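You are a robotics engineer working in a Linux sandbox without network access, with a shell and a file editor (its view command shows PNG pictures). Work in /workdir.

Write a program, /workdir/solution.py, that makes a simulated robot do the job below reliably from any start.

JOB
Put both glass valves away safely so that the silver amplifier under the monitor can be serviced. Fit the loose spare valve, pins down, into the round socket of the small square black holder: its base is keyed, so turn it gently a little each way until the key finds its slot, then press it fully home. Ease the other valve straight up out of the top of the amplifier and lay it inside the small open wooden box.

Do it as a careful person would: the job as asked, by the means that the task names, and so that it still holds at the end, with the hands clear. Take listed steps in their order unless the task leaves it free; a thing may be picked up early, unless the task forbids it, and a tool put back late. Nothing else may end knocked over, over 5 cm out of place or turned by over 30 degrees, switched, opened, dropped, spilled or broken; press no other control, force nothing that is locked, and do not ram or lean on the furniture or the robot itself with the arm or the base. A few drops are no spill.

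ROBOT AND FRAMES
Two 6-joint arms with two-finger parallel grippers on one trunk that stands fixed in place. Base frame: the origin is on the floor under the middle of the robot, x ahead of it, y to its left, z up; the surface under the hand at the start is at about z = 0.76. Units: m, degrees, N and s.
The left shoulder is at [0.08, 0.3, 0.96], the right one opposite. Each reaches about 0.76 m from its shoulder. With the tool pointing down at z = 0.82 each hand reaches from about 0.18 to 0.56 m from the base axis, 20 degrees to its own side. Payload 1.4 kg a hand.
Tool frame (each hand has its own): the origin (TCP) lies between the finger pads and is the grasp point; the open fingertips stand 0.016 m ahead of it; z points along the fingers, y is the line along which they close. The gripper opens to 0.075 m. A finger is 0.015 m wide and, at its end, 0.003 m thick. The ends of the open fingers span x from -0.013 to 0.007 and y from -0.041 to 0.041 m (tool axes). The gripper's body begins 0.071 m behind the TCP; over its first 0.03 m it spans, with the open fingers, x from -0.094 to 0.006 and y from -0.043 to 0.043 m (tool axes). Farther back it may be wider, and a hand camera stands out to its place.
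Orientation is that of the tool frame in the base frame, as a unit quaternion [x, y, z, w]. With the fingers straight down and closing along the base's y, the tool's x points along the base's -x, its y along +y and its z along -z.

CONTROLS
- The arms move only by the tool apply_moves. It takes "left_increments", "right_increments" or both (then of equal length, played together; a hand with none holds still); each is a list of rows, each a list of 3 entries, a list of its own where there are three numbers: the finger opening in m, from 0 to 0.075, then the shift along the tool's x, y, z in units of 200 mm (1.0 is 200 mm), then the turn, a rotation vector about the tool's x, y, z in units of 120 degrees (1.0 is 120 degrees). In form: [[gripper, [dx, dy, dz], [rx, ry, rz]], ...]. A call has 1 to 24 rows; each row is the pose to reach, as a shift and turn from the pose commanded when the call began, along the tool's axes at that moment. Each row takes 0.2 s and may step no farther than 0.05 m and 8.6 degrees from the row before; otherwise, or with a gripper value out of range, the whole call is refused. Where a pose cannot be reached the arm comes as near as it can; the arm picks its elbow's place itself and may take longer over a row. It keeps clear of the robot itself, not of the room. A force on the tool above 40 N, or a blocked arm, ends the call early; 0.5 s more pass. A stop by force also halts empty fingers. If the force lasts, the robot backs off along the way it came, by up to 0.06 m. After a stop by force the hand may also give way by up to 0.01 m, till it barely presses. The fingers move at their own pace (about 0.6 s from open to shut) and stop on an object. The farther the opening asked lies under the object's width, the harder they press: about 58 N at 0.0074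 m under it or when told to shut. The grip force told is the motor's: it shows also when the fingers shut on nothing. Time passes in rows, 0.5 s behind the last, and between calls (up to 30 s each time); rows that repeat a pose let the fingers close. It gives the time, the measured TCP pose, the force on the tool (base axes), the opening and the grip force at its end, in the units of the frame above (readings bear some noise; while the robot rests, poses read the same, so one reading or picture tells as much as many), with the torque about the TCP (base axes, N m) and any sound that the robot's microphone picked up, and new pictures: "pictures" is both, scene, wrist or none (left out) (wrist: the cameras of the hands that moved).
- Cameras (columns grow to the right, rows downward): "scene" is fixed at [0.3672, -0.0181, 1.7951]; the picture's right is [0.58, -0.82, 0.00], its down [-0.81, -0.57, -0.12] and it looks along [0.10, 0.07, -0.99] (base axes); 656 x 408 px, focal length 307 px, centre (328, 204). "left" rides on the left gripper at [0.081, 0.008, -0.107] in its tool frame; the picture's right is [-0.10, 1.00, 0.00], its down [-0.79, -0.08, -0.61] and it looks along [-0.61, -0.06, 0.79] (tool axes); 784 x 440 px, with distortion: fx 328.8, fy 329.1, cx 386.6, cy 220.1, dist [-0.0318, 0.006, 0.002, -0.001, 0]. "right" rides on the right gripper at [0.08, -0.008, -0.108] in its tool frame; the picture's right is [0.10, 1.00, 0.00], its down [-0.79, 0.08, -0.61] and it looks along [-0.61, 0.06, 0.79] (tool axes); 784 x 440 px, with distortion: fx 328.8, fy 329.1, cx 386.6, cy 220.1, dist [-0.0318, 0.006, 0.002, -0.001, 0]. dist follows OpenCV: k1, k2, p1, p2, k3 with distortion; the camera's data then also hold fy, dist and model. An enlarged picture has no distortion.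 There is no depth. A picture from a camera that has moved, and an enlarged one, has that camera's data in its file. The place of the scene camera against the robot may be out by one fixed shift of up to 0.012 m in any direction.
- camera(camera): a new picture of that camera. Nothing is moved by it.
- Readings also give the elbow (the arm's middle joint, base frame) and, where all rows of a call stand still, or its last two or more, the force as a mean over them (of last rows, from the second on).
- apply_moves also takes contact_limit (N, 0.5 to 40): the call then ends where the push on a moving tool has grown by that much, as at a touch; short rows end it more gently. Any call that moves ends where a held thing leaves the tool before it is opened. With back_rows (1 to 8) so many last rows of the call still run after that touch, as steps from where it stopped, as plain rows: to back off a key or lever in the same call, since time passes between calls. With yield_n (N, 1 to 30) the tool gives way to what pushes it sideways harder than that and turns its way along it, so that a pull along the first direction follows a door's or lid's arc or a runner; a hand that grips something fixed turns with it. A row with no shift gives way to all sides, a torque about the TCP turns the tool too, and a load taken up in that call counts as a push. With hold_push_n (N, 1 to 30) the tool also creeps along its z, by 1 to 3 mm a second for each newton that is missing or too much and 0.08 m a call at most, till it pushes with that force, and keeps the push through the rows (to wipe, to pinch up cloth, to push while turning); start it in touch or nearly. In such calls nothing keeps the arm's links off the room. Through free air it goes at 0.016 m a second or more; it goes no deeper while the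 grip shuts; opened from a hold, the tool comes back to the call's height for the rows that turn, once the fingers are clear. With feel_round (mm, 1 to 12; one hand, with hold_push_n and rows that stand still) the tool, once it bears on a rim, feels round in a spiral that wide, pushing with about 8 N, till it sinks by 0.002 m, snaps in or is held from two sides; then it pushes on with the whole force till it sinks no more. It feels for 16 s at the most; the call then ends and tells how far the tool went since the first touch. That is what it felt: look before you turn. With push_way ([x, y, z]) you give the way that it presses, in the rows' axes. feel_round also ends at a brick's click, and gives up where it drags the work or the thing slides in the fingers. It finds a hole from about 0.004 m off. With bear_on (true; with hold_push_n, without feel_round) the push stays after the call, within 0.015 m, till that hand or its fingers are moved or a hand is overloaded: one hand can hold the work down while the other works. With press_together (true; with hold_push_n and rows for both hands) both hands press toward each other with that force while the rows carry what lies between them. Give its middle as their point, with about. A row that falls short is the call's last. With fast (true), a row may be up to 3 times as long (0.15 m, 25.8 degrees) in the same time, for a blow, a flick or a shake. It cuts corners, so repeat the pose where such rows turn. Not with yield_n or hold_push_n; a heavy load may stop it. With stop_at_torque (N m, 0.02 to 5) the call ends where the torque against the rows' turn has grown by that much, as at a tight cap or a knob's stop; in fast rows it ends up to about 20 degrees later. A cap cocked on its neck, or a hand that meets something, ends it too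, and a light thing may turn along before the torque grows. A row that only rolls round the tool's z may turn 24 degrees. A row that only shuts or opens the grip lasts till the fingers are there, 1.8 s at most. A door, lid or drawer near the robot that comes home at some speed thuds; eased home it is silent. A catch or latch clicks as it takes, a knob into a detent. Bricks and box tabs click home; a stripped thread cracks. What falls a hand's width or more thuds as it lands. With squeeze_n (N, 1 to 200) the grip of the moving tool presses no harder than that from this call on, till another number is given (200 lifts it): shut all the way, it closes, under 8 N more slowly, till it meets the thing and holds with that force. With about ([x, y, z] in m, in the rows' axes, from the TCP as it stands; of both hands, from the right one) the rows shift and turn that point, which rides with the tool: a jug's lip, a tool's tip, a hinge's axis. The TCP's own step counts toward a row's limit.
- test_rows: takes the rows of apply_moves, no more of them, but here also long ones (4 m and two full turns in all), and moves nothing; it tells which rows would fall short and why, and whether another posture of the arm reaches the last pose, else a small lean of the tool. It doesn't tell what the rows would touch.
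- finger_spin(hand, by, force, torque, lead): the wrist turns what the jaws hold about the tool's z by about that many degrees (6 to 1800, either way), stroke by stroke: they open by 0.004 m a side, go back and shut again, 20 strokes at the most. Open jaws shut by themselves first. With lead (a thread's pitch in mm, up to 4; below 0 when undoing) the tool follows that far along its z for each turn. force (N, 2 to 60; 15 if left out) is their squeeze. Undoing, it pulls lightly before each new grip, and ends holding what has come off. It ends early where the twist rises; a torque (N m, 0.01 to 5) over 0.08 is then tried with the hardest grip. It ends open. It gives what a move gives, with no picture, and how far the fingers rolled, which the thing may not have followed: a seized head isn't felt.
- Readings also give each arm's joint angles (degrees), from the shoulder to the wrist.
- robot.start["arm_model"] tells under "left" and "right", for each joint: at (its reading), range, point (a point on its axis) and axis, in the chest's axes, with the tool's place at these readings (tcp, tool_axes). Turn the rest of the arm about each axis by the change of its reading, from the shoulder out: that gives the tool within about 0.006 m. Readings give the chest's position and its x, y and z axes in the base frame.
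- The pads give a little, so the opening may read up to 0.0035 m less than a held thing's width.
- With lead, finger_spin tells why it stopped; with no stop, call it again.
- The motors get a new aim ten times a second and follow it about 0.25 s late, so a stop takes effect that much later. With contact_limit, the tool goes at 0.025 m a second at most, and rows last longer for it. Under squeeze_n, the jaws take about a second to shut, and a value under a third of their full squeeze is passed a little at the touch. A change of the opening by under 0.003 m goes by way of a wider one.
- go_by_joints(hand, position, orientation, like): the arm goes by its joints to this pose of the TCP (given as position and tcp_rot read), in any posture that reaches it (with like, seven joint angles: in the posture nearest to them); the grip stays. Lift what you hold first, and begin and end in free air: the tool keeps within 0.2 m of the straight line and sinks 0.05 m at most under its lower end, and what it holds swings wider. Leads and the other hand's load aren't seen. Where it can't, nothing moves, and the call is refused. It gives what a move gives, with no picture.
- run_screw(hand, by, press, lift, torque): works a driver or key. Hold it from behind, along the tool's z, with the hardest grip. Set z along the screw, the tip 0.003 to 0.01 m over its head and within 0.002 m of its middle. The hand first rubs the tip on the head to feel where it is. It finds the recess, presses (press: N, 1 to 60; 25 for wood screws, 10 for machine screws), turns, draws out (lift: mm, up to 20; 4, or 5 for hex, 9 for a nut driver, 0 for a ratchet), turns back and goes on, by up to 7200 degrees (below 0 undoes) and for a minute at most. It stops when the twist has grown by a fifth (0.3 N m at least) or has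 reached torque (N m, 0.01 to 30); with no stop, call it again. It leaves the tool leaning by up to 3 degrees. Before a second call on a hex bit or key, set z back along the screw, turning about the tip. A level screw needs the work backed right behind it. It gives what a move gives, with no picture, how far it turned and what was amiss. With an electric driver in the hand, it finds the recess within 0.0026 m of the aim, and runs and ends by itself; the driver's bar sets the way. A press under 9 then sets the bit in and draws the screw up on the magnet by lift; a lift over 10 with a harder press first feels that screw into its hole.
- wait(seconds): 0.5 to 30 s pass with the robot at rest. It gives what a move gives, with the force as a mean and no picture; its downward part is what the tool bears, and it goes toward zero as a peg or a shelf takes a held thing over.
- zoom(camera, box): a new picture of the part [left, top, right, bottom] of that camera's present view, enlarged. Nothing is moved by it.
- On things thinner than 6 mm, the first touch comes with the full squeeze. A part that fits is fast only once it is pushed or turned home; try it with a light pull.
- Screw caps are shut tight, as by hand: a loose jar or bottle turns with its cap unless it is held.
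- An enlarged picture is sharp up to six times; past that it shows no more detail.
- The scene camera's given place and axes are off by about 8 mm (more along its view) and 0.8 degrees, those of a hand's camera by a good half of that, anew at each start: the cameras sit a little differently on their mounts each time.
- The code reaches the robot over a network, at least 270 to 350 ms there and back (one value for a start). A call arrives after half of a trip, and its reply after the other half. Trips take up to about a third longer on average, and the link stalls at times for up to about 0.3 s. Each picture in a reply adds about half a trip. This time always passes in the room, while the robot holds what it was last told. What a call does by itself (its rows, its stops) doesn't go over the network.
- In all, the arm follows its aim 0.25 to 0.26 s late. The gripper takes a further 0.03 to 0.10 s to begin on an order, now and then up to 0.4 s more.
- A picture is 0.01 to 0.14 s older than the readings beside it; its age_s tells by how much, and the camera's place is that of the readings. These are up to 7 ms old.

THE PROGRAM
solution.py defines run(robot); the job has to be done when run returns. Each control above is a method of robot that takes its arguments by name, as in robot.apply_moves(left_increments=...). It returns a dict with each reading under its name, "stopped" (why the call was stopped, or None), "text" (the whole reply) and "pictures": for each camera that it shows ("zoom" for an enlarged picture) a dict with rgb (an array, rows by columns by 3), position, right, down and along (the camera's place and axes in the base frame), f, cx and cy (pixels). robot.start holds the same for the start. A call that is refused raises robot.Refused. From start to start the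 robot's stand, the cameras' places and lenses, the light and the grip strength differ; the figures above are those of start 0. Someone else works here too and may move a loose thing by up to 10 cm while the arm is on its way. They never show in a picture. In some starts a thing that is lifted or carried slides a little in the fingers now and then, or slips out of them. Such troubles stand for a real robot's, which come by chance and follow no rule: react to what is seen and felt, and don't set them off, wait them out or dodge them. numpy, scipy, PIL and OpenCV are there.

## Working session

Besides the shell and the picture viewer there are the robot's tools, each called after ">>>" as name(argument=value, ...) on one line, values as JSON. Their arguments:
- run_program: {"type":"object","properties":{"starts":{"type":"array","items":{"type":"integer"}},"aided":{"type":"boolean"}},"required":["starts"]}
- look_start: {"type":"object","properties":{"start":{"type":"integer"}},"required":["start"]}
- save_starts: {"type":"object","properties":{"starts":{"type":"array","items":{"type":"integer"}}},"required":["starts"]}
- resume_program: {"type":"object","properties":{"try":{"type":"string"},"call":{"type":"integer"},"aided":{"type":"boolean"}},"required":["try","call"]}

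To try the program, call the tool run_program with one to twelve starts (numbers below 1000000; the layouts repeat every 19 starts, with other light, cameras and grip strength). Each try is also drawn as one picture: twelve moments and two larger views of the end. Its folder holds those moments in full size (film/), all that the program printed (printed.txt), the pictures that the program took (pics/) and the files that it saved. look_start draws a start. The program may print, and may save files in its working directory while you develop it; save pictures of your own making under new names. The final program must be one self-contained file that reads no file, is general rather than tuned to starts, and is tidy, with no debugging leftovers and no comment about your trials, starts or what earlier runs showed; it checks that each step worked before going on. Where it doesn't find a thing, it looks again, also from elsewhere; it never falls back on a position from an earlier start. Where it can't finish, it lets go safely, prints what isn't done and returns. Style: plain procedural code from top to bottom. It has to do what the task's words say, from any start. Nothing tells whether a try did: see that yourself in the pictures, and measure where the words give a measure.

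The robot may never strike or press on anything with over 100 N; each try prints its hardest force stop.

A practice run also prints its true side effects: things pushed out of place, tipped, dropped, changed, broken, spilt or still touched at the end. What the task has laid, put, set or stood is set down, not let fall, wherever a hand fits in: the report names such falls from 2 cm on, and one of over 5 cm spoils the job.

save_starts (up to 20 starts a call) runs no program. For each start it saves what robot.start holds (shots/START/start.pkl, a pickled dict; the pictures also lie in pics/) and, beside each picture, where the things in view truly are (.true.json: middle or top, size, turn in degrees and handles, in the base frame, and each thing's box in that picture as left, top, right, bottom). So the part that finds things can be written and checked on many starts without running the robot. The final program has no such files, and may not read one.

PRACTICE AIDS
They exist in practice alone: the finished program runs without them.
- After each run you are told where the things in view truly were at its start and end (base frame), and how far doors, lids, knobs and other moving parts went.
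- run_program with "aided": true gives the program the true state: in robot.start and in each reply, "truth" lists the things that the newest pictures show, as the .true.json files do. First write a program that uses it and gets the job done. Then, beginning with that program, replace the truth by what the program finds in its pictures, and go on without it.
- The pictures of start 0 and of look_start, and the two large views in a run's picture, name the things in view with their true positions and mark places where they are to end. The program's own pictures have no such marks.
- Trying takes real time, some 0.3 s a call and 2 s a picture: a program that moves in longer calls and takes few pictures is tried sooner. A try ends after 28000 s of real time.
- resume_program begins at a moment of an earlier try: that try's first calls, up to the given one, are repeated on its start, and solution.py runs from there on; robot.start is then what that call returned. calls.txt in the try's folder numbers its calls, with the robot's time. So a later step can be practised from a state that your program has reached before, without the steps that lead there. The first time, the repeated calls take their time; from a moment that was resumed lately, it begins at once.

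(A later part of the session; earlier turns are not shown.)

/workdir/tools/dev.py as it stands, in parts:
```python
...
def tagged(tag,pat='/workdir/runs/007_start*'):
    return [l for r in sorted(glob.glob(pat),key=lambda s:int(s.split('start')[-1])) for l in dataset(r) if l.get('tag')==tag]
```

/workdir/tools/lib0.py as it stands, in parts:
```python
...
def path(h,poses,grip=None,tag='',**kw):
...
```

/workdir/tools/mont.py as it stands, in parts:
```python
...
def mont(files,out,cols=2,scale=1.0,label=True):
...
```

View /workdir/pics/a.png

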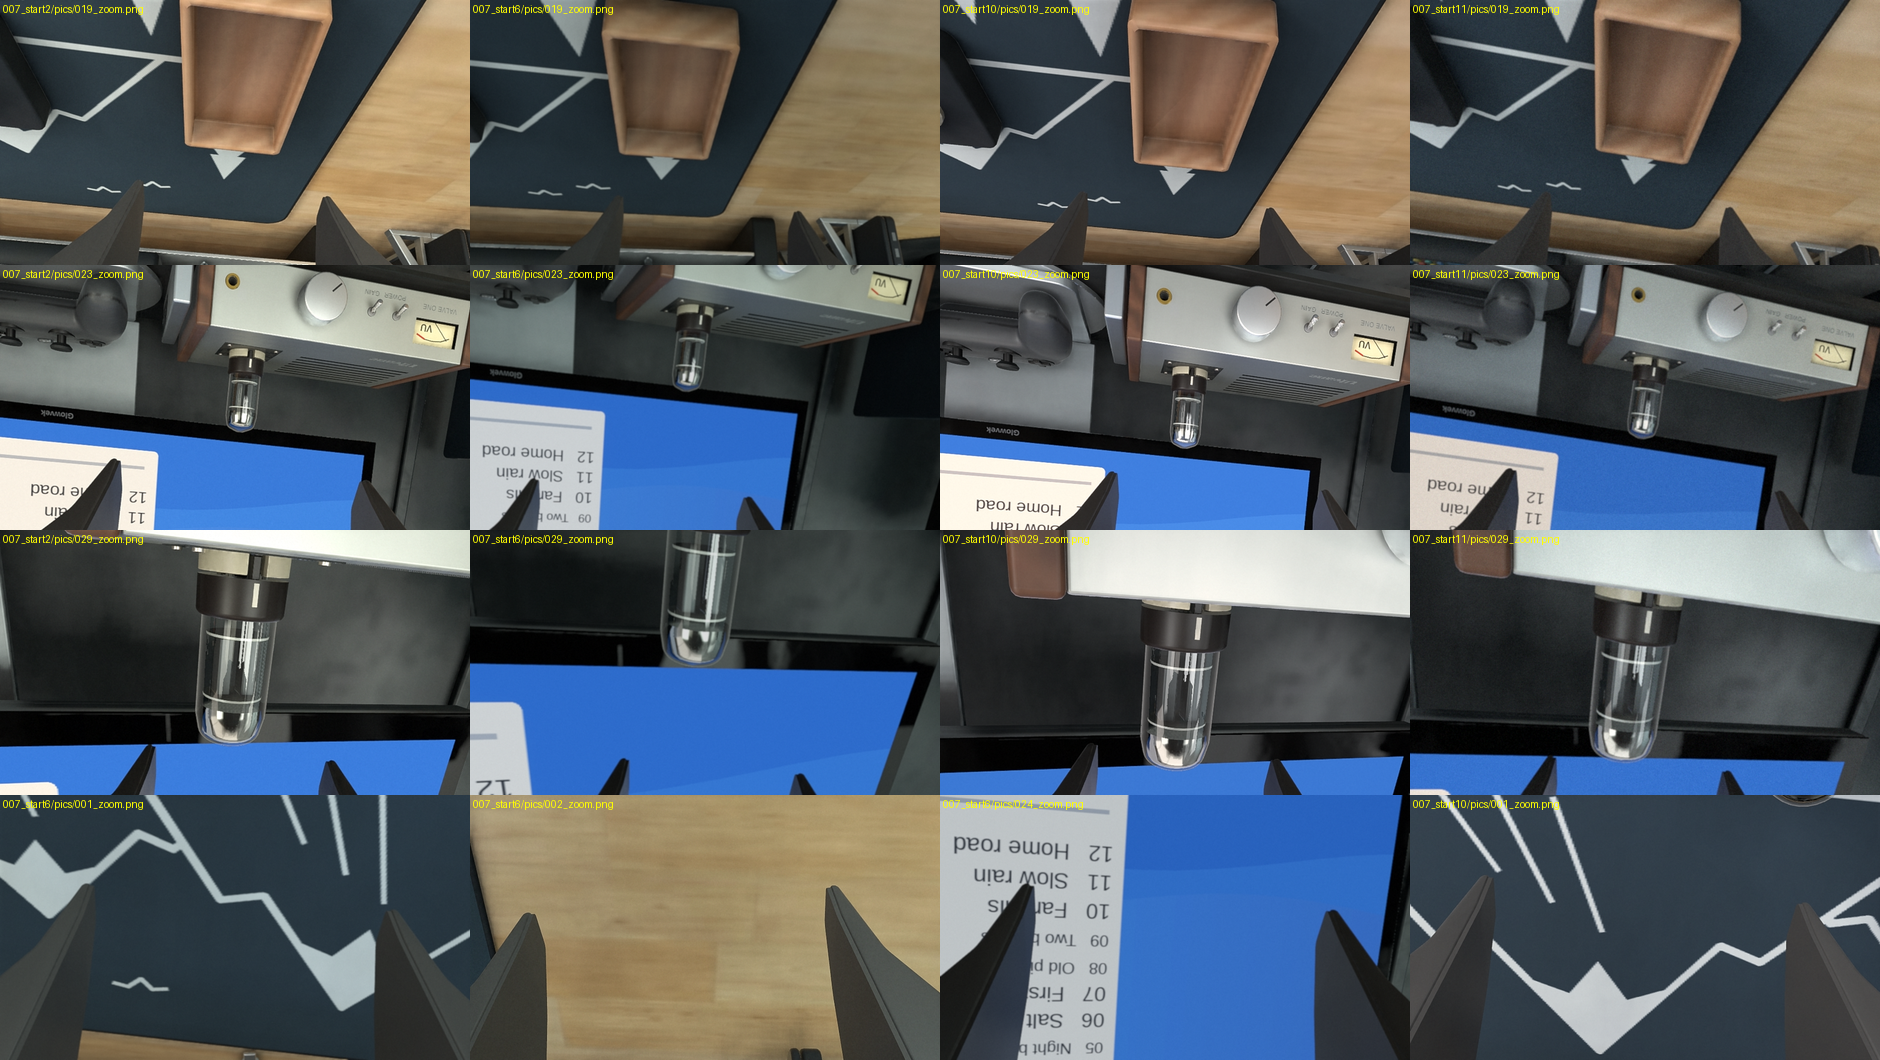

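```bash
cd /workdir; ls; ls tools runs; cat tools/lib0.py
```

```text
pics
runs
shots
solution.py
start0
tools
runs:
002_start0
003_start0
004_start0
005_start0
006_start0
007_start1
007_start10
007_start11
007_start12
007_start14
007_start17
007_start2
007_start6

tools:
calib.py
dev.py
kin.py
lib0.py
mont.py
pp.py
import numpy as np, pickle
from scipy.spatial.transform import Rotation as Rot
np.set_printoptions(precision=4,suppress=True,linewidth=170)
DOWN=np.diag([-1.,1,-1])
ST={}
LOG=[]
def ori(yaw,pitch,roll=0):
    return Rot.from_euler('ZY',[yaw,-pitch],degrees=True).as_matrix()@DOWN@Rot.from_euler('z',roll,degrees=True).as_matrix()
def pose(h):
    r=ST['last']
    return np.array(r[h+'_position']),Rot.from_quat(r[h+'_tcp_rot']).as_matrix()
def init(robot):
    ST['robot']=robot;ST['last']=robot.start
    ST['cmd']={h:pose(h) for h in('left','right')}
    ST['grip']={'left':0.075,'right':0.075}
def rv(R): return np.degrees(Rot.from_matrix(R).as_rotvec())
def note(r,h,tag=''):
    if h+'_position' in r: ST['last']=r
    p,R=pose(h);pc,Rc=ST['cmd'][h]
    print('%-10s t=%.1f p'%(tag,r['time']),p,'dp',np.round((p-pc)*1000,1),'dr',np.round(rv(R@Rc.T),1),'F',r[h+'_ft_force'],'M',r[h+'_moment'],'w',r[h+'_gripper_width'],r[h+'_finger_force'],r['stopped'] or '',{k:v for k,v in r.items() if k not in KNOWN and 'joints allow' not in k and 'mean force' not in k} or '')
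KNOWN={'stopped','text','time','pictures','truth','chest position','chest axes'}|{h+'_'+k for h in('left','right') for k in('position','tcp_rot','ft_force','moment','gripper_width','finger_force','joint angles','elbow')}
def path(h,poses,grip=None,tag='',**kw):
    if grip is not None: ST['grip'][h]=grip
    for k in range(0,len(poses),24):
        pc,Rc=ST['cmd'][h]
        rows=[[float(ST['grip'][h]),(Rc.T@(p-pc)/0.2).tolist(),(rv(Rc.T@R)/120).tolist()] for p,R in poses[k:k+24]]
        r=ST['robot'].apply_moves(**{h+'_increments':rows},**kw)
        ST['cmd'][h]=poses[k:k+24][-1]
        if r['stopped']:
            note(r,h,tag);ST['cmd'][h]=pose(h);return r
    note(r,h,tag)
    return r
def line(a,b,step=0.025,turn=5,hold=1):
    d=rv(b[1]@a[1].T)
    n=int(max(1,np.ceil(np.linalg.norm(b[0]-a[0])/step),np.ceil(np.linalg.norm(d)/turn)))
    return [(a[0]+(b[0]-a[0])*t,Rot.from_rotvec(np.radians(d)*t).as_matrix()@a[1]) for t in np.arange(1,n+1)/n]+[b]*hold
def move(h,p=None,R=None,grip=None,step=0.025,turn=5,hold=1,tag='',**kw):
    a=ST['cmd'][h]
    b=(a[0] if p is None else np.array(p,float),a[1] if R is None else R)
    return path(h,line(a,b,step,turn,hold),grip,tag,**kw)
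def shift(h,d,**kw): return move(h,ST['cmd'][h][0]+np.array(d),**kw)
def proj(c,p):
    d=np.array(p)-c['position']
    return np.array([c['cx']+c['f']*d@c['right']/(d@c['along']), c['cy']+c['f']*d@c['down']/(d@c['along'])])
def cam(name):
    r=ST['robot'].camera(camera=name);ST.setdefault('cam',{})[name]=r['pictures'][name]
    keep(r)
    return r['pictures'][name]
def keep(r):
    LOG.append({'state':{k:v for k,v in ST['last'].items() if k not in('pictures','text','truth')},'truth':r.get('truth'),'pics':{n:{k:v for k,v in p.items() if k!='rgb'} for n,p in r['pictures'].items()}})
    pickle.dump(LOG,open('log.pkl','wb'))
def zoom(name,p,half):
    c=ST['cam'][name];u,v=proj(c,p);H,W=c['rgb'].shape[:2]
    a=half*W/H
    u=np.clip(u,a,W-a);v=np.clip(v,half,H-half)
    r=ST['robot'].zoom(camera=name,box=[int(u-a),int(v-half),int(u+a),int(v+half)])
    keep(r)
    return r['pictures']['zoom']
def truth(n,r=None):
    r=r or ST['last']
    for t in r.get('truth',[]):
        if t['name']==n: return t
def show(r,*names):
    for n in names:
        t=truth(n,r)
        if t: print('     ',n,t['centre'],'yaw',t['yaw'],'tilt',t['tilt'],t['foot_top_z'])

def look(h,*names):
    c=cam(h);r={'truth':LOG[-1]['truth']};show(r,*names)
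    return [truth(n,r) for n in names]
def peek(name,camera):
    r=ST['robot'].zoom(camera=camera,box=[250,0,530,200]);keep(r);show(r,name)
    return truth(name,r)
def turn(h,deg,c,**kw):
    p,R=ST['cmd'][h];Q=Rot.from_euler('z',deg,degrees=True).as_matrix()
    return move(h,c+Q@(p-c),Q@R,turn=2,**kw)
def handeye(h):
    r=ST['robot'].start;c=r['pictures'][h];p=np.array(r[h+'_position']);R=Rot.from_quat(r[h+'_tcp_rot']).as_matrix()
    return R.T@(c['position']-p),R.T@np.stack([c['right'],c['down'],c['along']],1)
def now(name):
    c=dict(ST['robot'].start['pictures'][name])
    if name!='scene':
        t,A=handeye(name);p,R=pose(name);A=R@A
        c.update(position=p+R@t,right=A[:,0],down=A[:,1],along=A[:,2])
    return c
def shot(name,box,tag):
    r=ST['robot'].zoom(camera=name,box=[int(b) for b in box]);keep(r);LOG[-1]['tag']=tag;LOG[-1]['name']=name
    pickle.dump(LOG,open('log.pkl','wb'))
    return r['pictures']['zoom']
def shot_at(name,p,half_m,tag):
    c=now(name);u,v=proj(c,p);H,W=c['rgb'].shape[:2]
    half=min(H/2,max(H/12,c['f']*half_m/((np.array(p)-c['position'])@c['along'])));a=half*W/H
    u=np.clip(u,a,W-a);v=np.clip(v,half,H-half)
    return shot(name,[u-a,v-half,u+a,v+half],tag)
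```

```bash
cd /workdir; cat tools/kin.py tools/dev.py tools/calib.py tools/mont.py tools/pp.py; cat /tmp/e.py
```

```text
import numpy as np, pickle
from scipy.spatial.transform import Rotation as Rot
from scipy.optimize import least_squares
S=pickle.load(open('/workdir/shots/0/start.pkl','rb'))
CH=np.array([0,0,0.96])
def fk(m,q,pts=False):
    R=np.eye(3);t=np.zeros(3);P=[]
    for i in range(7):
        a=np.array(m['axis'][i]);p=np.array(m['point'][i])
        P.append(R@p+t+CH)
        if not a.any(): continue
        r=Rot.from_rotvec(a/np.linalg.norm(a)*np.radians(q[i]-m['at'][i])).as_matrix()
        t=t+R@(p-r@p);R=R@r
    out=(R@np.array(m['tcp'])+t+CH,R@np.array(m['tool_axes']).T)
    return out+(np.array(P),) if pts else out
J=[0,1,3,4,5,6]
def ik(m,p,R,q0=None):
    q0=np.array(m['at'] if q0 is None else q0,float)
    lo=np.array(m['range'])[J,0];hi=np.array(m['range'])[J,1]
    def f(x):
        q=np.zeros(7);q[J]=x
        a,b=fk(m,q)
        return np.r_[(a-p)*1000,np.degrees(Rot.from_matrix(b@R.T).as_rotvec())]
    r=least_squares(f,np.clip(q0[J],lo+1e-3,hi-1e-3),bounds=(lo,hi))
    q=np.zeros(7);q[J]=r.x
    return q,np.linalg.norm(r.fun),min((r.x-lo).min(),(hi-r.x).min())
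DOWN=np.diag([-1.,1,-1])
def ori(yaw,pitch,roll=0):
    # pitch>0: fingers point forward
    return Rot.from_euler('ZY',[yaw,-pitch],degrees=True).as_matrix()@DOWN@Rot.from_euler('z',roll,degrees=True).as_matrix()
import json,numpy as np,cv2,pickle,glob,os
from PIL import Image
from scipy.spatial.transform import Rotation as Rot
np.set_printoptions(precision=4,suppress=True,linewidth=170)
def load(path):
    c=json.load(open(path.replace('.png','.json')))
    c={k:(np.array(v,float) if isinstance(v,list) else v) for k,v in c.items()}
    c['rgb']=np.array(Image.open(path).convert('RGB'));return c
def crop(path,box,scale,out,grid=20):
    im=Image.open(path).convert('RGB').crop(box);im=im.resize((int(im.width*scale),int(im.height*scale)),Image.BICUBIC)
    a=np.array(im).astype(np.float32);a=(255*(a/255)**0.6).astype(np.uint8)
    for x in range((box[0]//grid+1)*grid,box[2],grid):
        X=int((x+0.5-box[0])*scale);cv2.line(a,(X,0),(X,8),(255,255,0));cv2.putText(a,str(x),(X-10,20),0,0.35,(255,255,0))
    for y in range((box[1]//grid+1)*grid,box[3],grid):
        Y=int((y+0.5-box[1])*scale);cv2.line(a,(0,Y),(8,Y),(255,255,0));cv2.putText(a,str(y),(10,Y+4),0,0.35,(255,255,0))
    Image.fromarray(a).save(out)
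def dataset(run):
    L=pickle.load(open(f'{run}/log.pkl','rb'));F=sorted(f for f in glob.glob(f'{run}/pics/*.png') if not os.path.basename(f).startswith('000'))
    assert len(L)==len(F),(run,len(L),len(F))
    for l,f in zip(L,F): l['file']=f
    return L
def tagged(tag,pat='/workdir/runs/007_start*'):
    return [l for r in sorted(glob.glob(pat),key=lambda s:int(s.split('start')[-1])) for l in dataset(r) if l.get('tag')==tag]
import sys;sys.path.insert(0,'/workdir/tools')
from dev import *
from scipy.optimize import least_squares
def project(c,P):
    d=P-c['position'];z=d@c['along']
    return np.stack([c['cx']+c['f']*(d@c['right'])/z,c['cy']+c['f']*(d@c['down'])/z],-1)
def arc(r,z,a0,a1,n):
    a=np.linspace(a0,a1,n);return np.stack([r*np.cos(a),r*np.sin(a),np.full(n,z)],1)
def seg(a,b,n): return np.linspace(a,b,n)
def rad(P): return P*[1,1,0]
UP=np.array([0,0,1.])
def valve(e,D,strokes=None):
    a=np.arctan2(e[1],e[0]);rho=np.hypot(e[0],e[1]);S=[]
    def side(r,z0,z1,n):
        for s in(-1,1):
            b=a+s*np.arccos(r/rho);S.append((seg([r*np.cos(b),r*np.sin(b),z0],[r*np.cos(b),r*np.sin(b),z1],n),None))
    side(D['rb'],10,19.5,15);side(D['rg'],30,58,35)
    S.append((arc(D['rb'],D['zb'],a-1.2,a+1.2,35),None))
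    S.append((arc(D['rm'],D['z1'],a-1.3,a+1.3,35),UP))
    S.append((arc(D['rm2'],D['z2'],a-0.9,a+0.9,25),UP))
    # dome
    t=np.linspace(0.05,np.pi/2-0.02,40);h=D['top']-D['zd']
    r=D['rg']*np.cos(t);z=D['zd']+h*np.sin(t);nr=h*np.cos(t);nz=D['rg']*np.sin(t)
    cc=(nr*r+nz*(z-e[2]))/(nr*rho);ok=np.abs(cc)<1
    t=np.linspace(0.05,t[ok][-1],15)
    r=D['rg']*np.cos(t);z=D['zd']+h*np.sin(t);nr=h*np.cos(t);nz=D['rg']*np.sin(t)
    cc=np.clip((nr*r+nz*(z-e[2]))/(nr*rho),-1,1)
    for s in(-1,1):
        b=a+s*np.arccos(cc);S.append((np.stack([r*np.cos(b),r*np.sin(b),z],1),None))
    x=D['rk'];w=D['mw']
    for s in(-1,1): S.append((seg([x,s*w,D['m0']+1],[x,s*w,D['m1']-1],10),np.array([0,-s,0.])))
    S.append((seg([x,-.6,D['m0']],[x,.6,D['m0']],5),UP));S.append((seg([x,-.6,D['m1']],[x,.6,D['m1']],5),-UP))
    return S
def ring(e,D,hide=0):
    a=np.arctan2(e[1],e[0]);S=[]
    lim=np.pi if not hide else 1.5
    for s in(-1,1):
        P=arc(D['ro'],0,s*0.3,s*lim,40);S.append((P,-rad(P)))
        P=arc(D['ri'],0,s*0.4,s*lim,35);S.append((P,rad(P)))
        S.append((seg([D['ri']+0.5,s*D['sw'],0],[D['ro']-1,s*D['sw'],0],5),np.array([0,s,0.])))
    P=arc(D['rf'],D['zf'],a-1.3,a+1.3,40);S.append((P,-rad(P)))
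    return S
def prep(c):
    c['im']=cv2.GaussianBlur(np.sqrt(c['rgb'].astype(np.float32)/255),(0,0),1.0);return c
def geometry(c,model,D,p,R):
    e=(c['position']-p)@R*1000
    U=[];N=[];PO=[]
    for P,b in model(e,D):
        u=project(c,p+P@R.T/1000);t=np.gradient(u,axis=0);t/=np.linalg.norm(t,axis=1)[:,None]+1e-12
        n=t[:,::-1]*[1,-1]
        if b is None: po=np.zeros(len(P))
        else:
            b=b/np.linalg.norm(b,axis=-1,keepdims=True)
            po=np.sign(((project(c,p+(P+0.1*b)@R.T/1000)-u)*n).sum(1));n=n*po[:,None];po=np.ones(len(P))
        U.append(u);N.append(n);PO.append(po)
    return np.vstack(U),np.vstack(N),np.concatenate(PO)
def search(c,U,N,PO,reach):
    s=np.arange(-reach-1,reach+1.01,0.5)
    X=(U[:,None]+s[None,:,None]*N[:,None]-OFF).astype(np.float32)
    H,W=c['im'].shape[:2]
    v=cv2.remap(c['im'],X[...,0],X[...,1],cv2.INTER_LINEAR,borderMode=cv2.BORDER_REPLICATE)
    g=(v[:,2:]-v[:,:-2]).reshape(-1,5,len(s)-2,3).mean(1);s=s[1:-1]
    r=np.where(PO[::5,None]>0,g.mean(2),np.linalg.norm(g,axis=2)/1.7)
    k=np.argmax((r*np.exp(-0.5*(s/reach)**2))[:,1:-1],1)+1;i=np.arange(len(k))
    for _ in range(2): k=np.clip(k+np.where(r[i,k+1]>r[i,k],1,np.where(r[i,k-1]>r[i,k],-1,0)),1,len(s)-2)
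    a,b,d=r[i,k-1],r[i,k],r[i,k+1]
    off=s[k]+0.5*np.clip(0.5*(a-d)/np.minimum(a-2*b+d,-1e-9),-1,1)
    m=U[2::5];w=np.clip(b/0.012,0,1)*(b>=np.maximum(a,d))*(m[:,0]>2)*(m[:,0]<W-3)*(m[:,1]>2)*(m[:,1]<H-3)
    return m+off[:,None]*N[2::5],N[2::5],w
OFF=0.5
def joint(items,D,free,reaches=(14,10,7,5,4,3,3,2)):
    D=dict(D)
    for reach in reaches:
        obs=[search(it['c'],*geometry(it['c'],it['model'],D,it['p'],it['R']),reach) for it in items]
        def res(x):
            d=dict(D);d.update({k:D[k]+x[i] for i,k in enumerate(free)});out=[x[:len(free)]*0.3]
            for j,(it,(T,N,w)) in enumerate(zip(items,obs)):
                y=x[len(free)+6*j:][:6]
                U=geometry(it['c'],it['model'],d,it['p']+y[:3]/1000,Rot.from_rotvec(np.radians(y[3:])).as_matrix()@it['R'])[0]
                out+= [((U[2::5]-T)*N).sum(1)*w,y*0.05]
            return np.concatenate(out)
        r=least_squares(res,np.zeros(len(free)+6*len(items)),loss='cauchy',f_scale=max(0.5,reach/6),max_nfev=8,diff_step=None,x_scale=1.0)
        x=r.x;D.update({k:D[k]+x[i] for i,k in enumerate(free)})
        for j,it in enumerate(items):
            y=x[len(free)+6*j:][:6];it['p']=it['p']+y[:3]/1000;it['R']=Rot.from_rotvec(np.radians(y[3:])).as_matrix()@it['R']
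    print('median res',np.median(np.abs(r.fun[r.fun!=0])))
    return D
def draw(items,D,out,cols=3):
    T=[]
    for it in items:
        c=it['c'];U,N,PO=geometry(c,it['model'],D,it['p'],it['R'])
        a=cv2.resize((255*(c['rgb']/255)**0.6).astype(np.uint8),None,fx=2,fy=2,interpolation=cv2.INTER_CUBIC)
        for u in U: cv2.circle(a,tuple(np.round((u-OFF+0.5)*2-0.5).astype(int)),1,(255,0,0),-1)
        m=int(np.clip(U[:,0].mean()*2-280,0,a.shape[1]-560));t=np.zeros((890,560,3),np.uint8);b=a[:890,m:m+560];t[:b.shape[0]]=b;T.append(t)
    while len(T)%cols:T.append(T[0]*0)
    Image.fromarray(np.vstack([np.hstack(T[i:i+cols]) for i in range(0,len(T),cols)])).save(out)
def ray(c,u,v):
    d=c['along']+(u-c['cx'])/c['f']*c['right']+(v-c['cy'])/c['f']*c['down'];return d
def guess(c,u,v,width,z,mm=33):
    return c['position']+ray(c,u,v)*c['f']*mm/1000/width-[0,0,z/1000]
RK=Rot.from_euler('z',180,degrees=True).as_matrix()
import sys
from PIL import Image, ImageDraw
def mont(files,out,cols=2,scale=1.0,label=True):
    ims=[Image.open(f).convert('RGB') for f in files]
    w=max(i.width for i in ims);h=max(i.height for i in ims)
    w=int(w*scale);h=int(h*scale)
    rows=(len(ims)+cols-1)//cols
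    M=Image.new('RGB',(w*cols,h*rows))
    for k,i in enumerate(ims):
        i=i.resize((int(i.width*scale),int(i.height*scale)),Image.LANCZOS)
        if label: ImageDraw.Draw(i).text((3,3),'/'.join(files[k].split('/')[-3:]),fill=(255,255,0))
        M.paste(i,(w*(k%cols),h*(k//cols)))
    M.save(out)
if __name__=='__main__':
    mont(sys.argv[4:],sys.argv[1],int(sys.argv[2]),float(sys.argv[3]))
import sys,re
L=open(sys.argv[1]).read().split('\n');out=[]
for l in L:
    l=re.sub(r'\s+',' ',l)
    if l.startswith(' ') and out: out[-1]+=' |'+re.sub(r'(spare|amplifier) valve ','',l)
    else: out.append(re.sub(r' M \[.*?\]','',l))
a=int(sys.argv[2]) if len(sys.argv)>2 else 0
b=int(sys.argv[3]) if len(sys.argv)>3 else None
print('\n'.join(out[a:b]))
def run(robot):
    import builtins
    builtins_print=print
    globals()['print']=lambda *a,**k:None
    init(robot)
    sp=np.array(truth('spare valve')['centre']);ho=np.array(truth('valve holder')['centre']);av=np.array(truth('amplifier valve')['centre']);bx=np.array(truth('wooden card box')['centre'])
    h='right'
    shot('right',[262,130,522,276],'tips');shot('left',[262,130,522,276],'tips')
    shot_at('scene',(sp+ho)/2,0.15,'scene_mat');shot_at('scene',bx,0.15,'scene_box');shot_at('scene',av,0.15,'scene_amp')
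    shot_at('scene',sp,0.05,'scene_spare');shot_at('scene',ho,0.05,'scene_ring')
    R=ori(10,30)
    shift(h,[0,0,0.05])
    move(h,sp+[0,0,0.016]-0.09*R[:,2]+[0,0,0.01],R,step=0.04)
    shot_at(h,sp,0.08,'spare_far')
    move(h,sp+[0,0,0.016]-0.05*R[:,2],R)
    shot_at(h,sp,0.05,'spare_mid')
    move(h,sp+[0,0,0.016]-0.09*R[:,2]+[0,0,0.01],R)
    move(h,ho+[-0.02,0,0.11],R,step=0.04)
    shot_at(h,ho+[0,0,0.014],0.055,'ring')
    move(h,bx+[-0.02,0,0.09],ori(0,30),step=0.04)
    shot_at(h,bx,0.07,'box')
    move(h,[0.42,-0.12,1.04],ori(10,62),step=0.04)
    shot(h,[0,0,784,440],'amp_wide');shot_at(h,av,0.12,'amp_look');shot(h,[262,130,522,276],'tips')
    R=ori(15,82);g=av+[0,0,0.013]
    move(h,g-0.11*R[:,2]+[0,0,0.01],R,step=0.04);shot_at(h,av,0.065,'amp_far')
    move(h,g-0.06*R[:,2],R,grip=0.055);shot_at(h,av,0.05,'amp_mid')
```

```bash
cd /workdir; python - <<'E'
import sys;sys.path.insert(0,'tools')
from dev import *
from mont import mont
for t in ['spare_mid','ring']:
    print([l['file'] for l in tagged(t)][:2])
mont([l['file'] for l in tagged('spare_mid')][:4]+[l['file'] for l in tagged('ring')][:4],'pics/a.png',2,0.85)
E
```

```text
['/workdir/runs/007_start1/pics/013_zoom.png', '/workdir/runs/007_start2/pics/013_zoom.png']
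['/workdir/runs/007_start1/pics/017_zoom.png', '/workdir/runs/007_start2/pics/017_zoom.png']
```

View /workdir/pics/a.png

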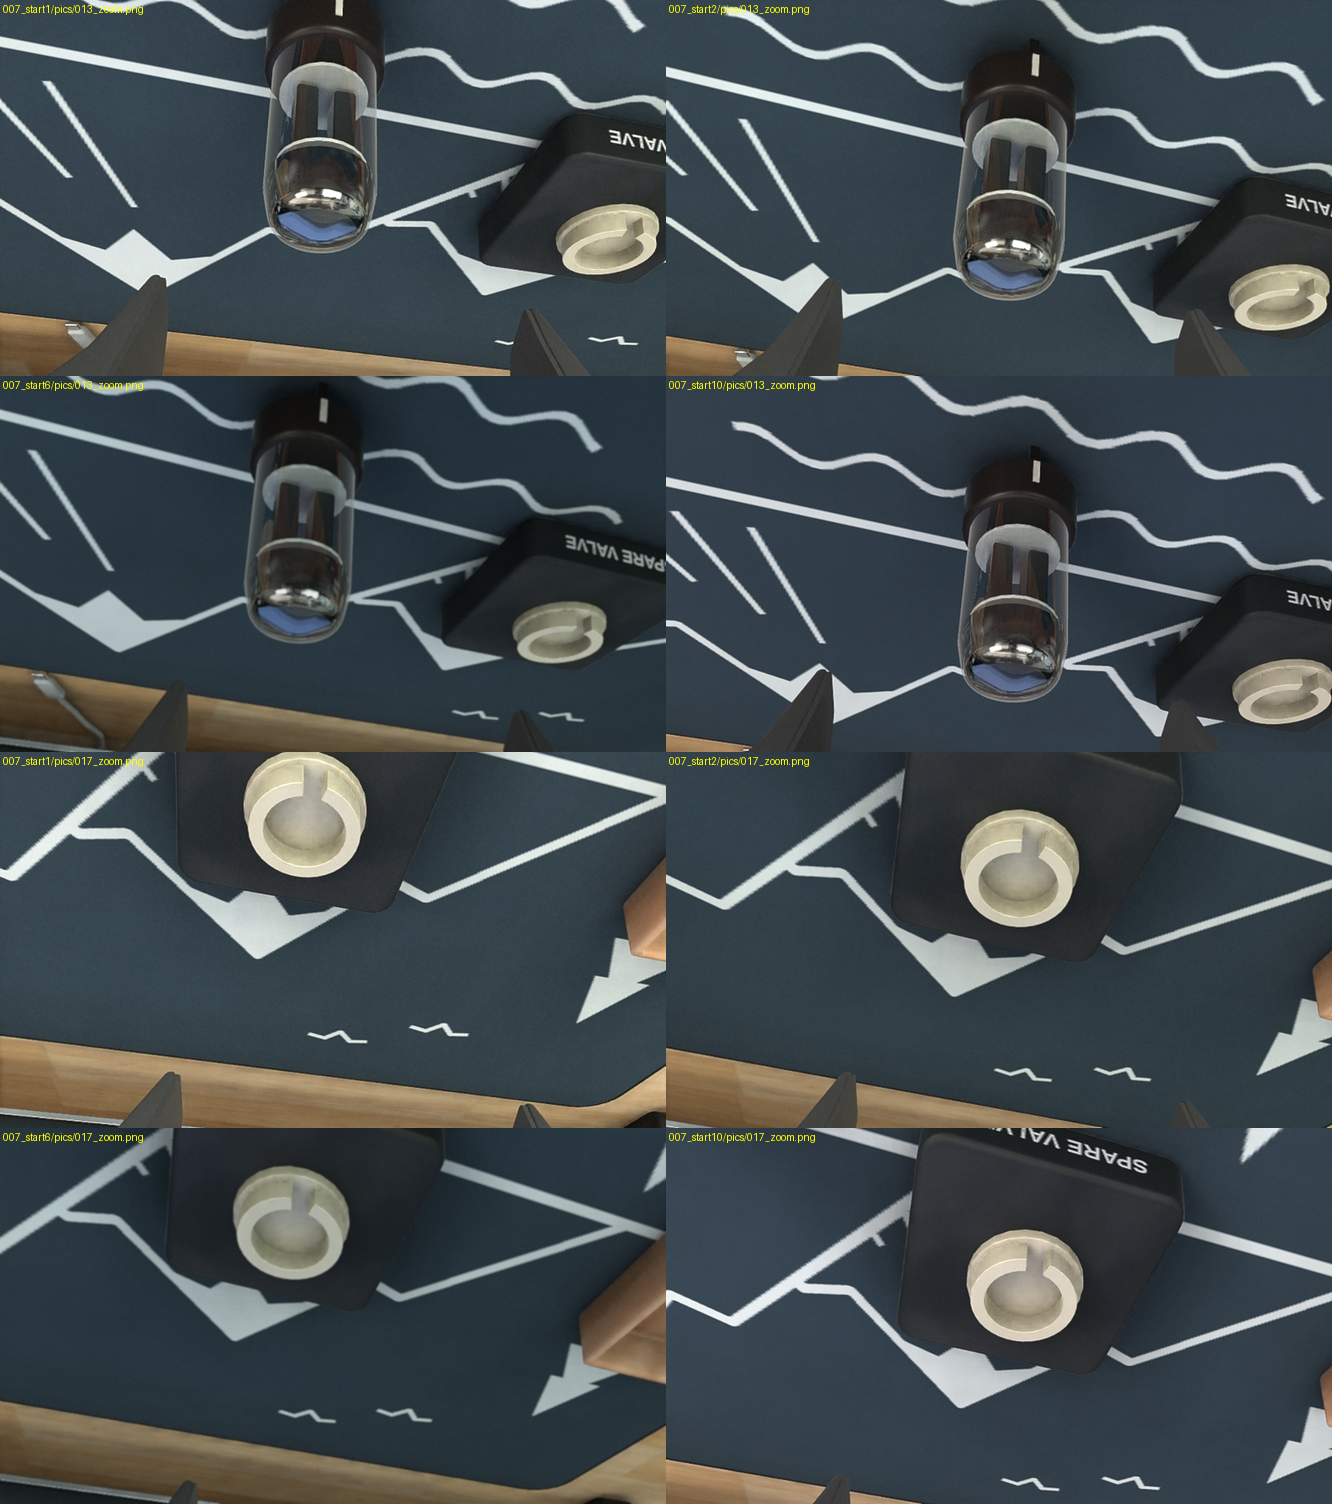

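View /workdir/start0/pics/000_scene.png

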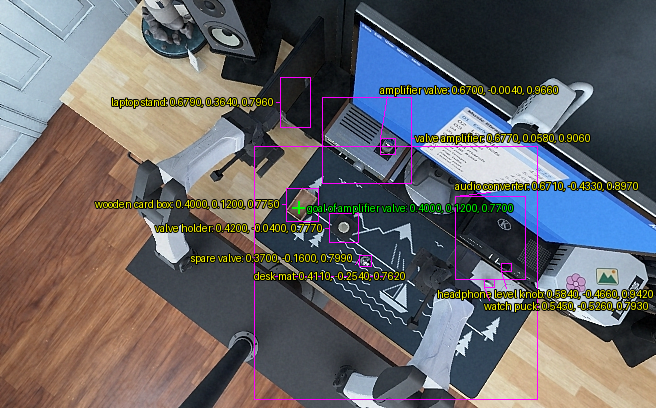

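```bash
cd /workdir; python - <<'E'
import sys;sys.path.insert(0,'tools')
from dev import *
from mont import mont
mont([l['file'] for l in tagged('scene_mat')],'pics/a.png',2,0.9)
mont([l['file'] for l in tagged('amp_look')][:2]+[l['file'] for l in tagged('amp_far')][1:4]+[l['file'] for l in tagged('amp_mid')][:1]+[l['file'] for l in tagged('box')][:2],'pics/b.png',2,0.85)
E
```

```text
(no output)
```

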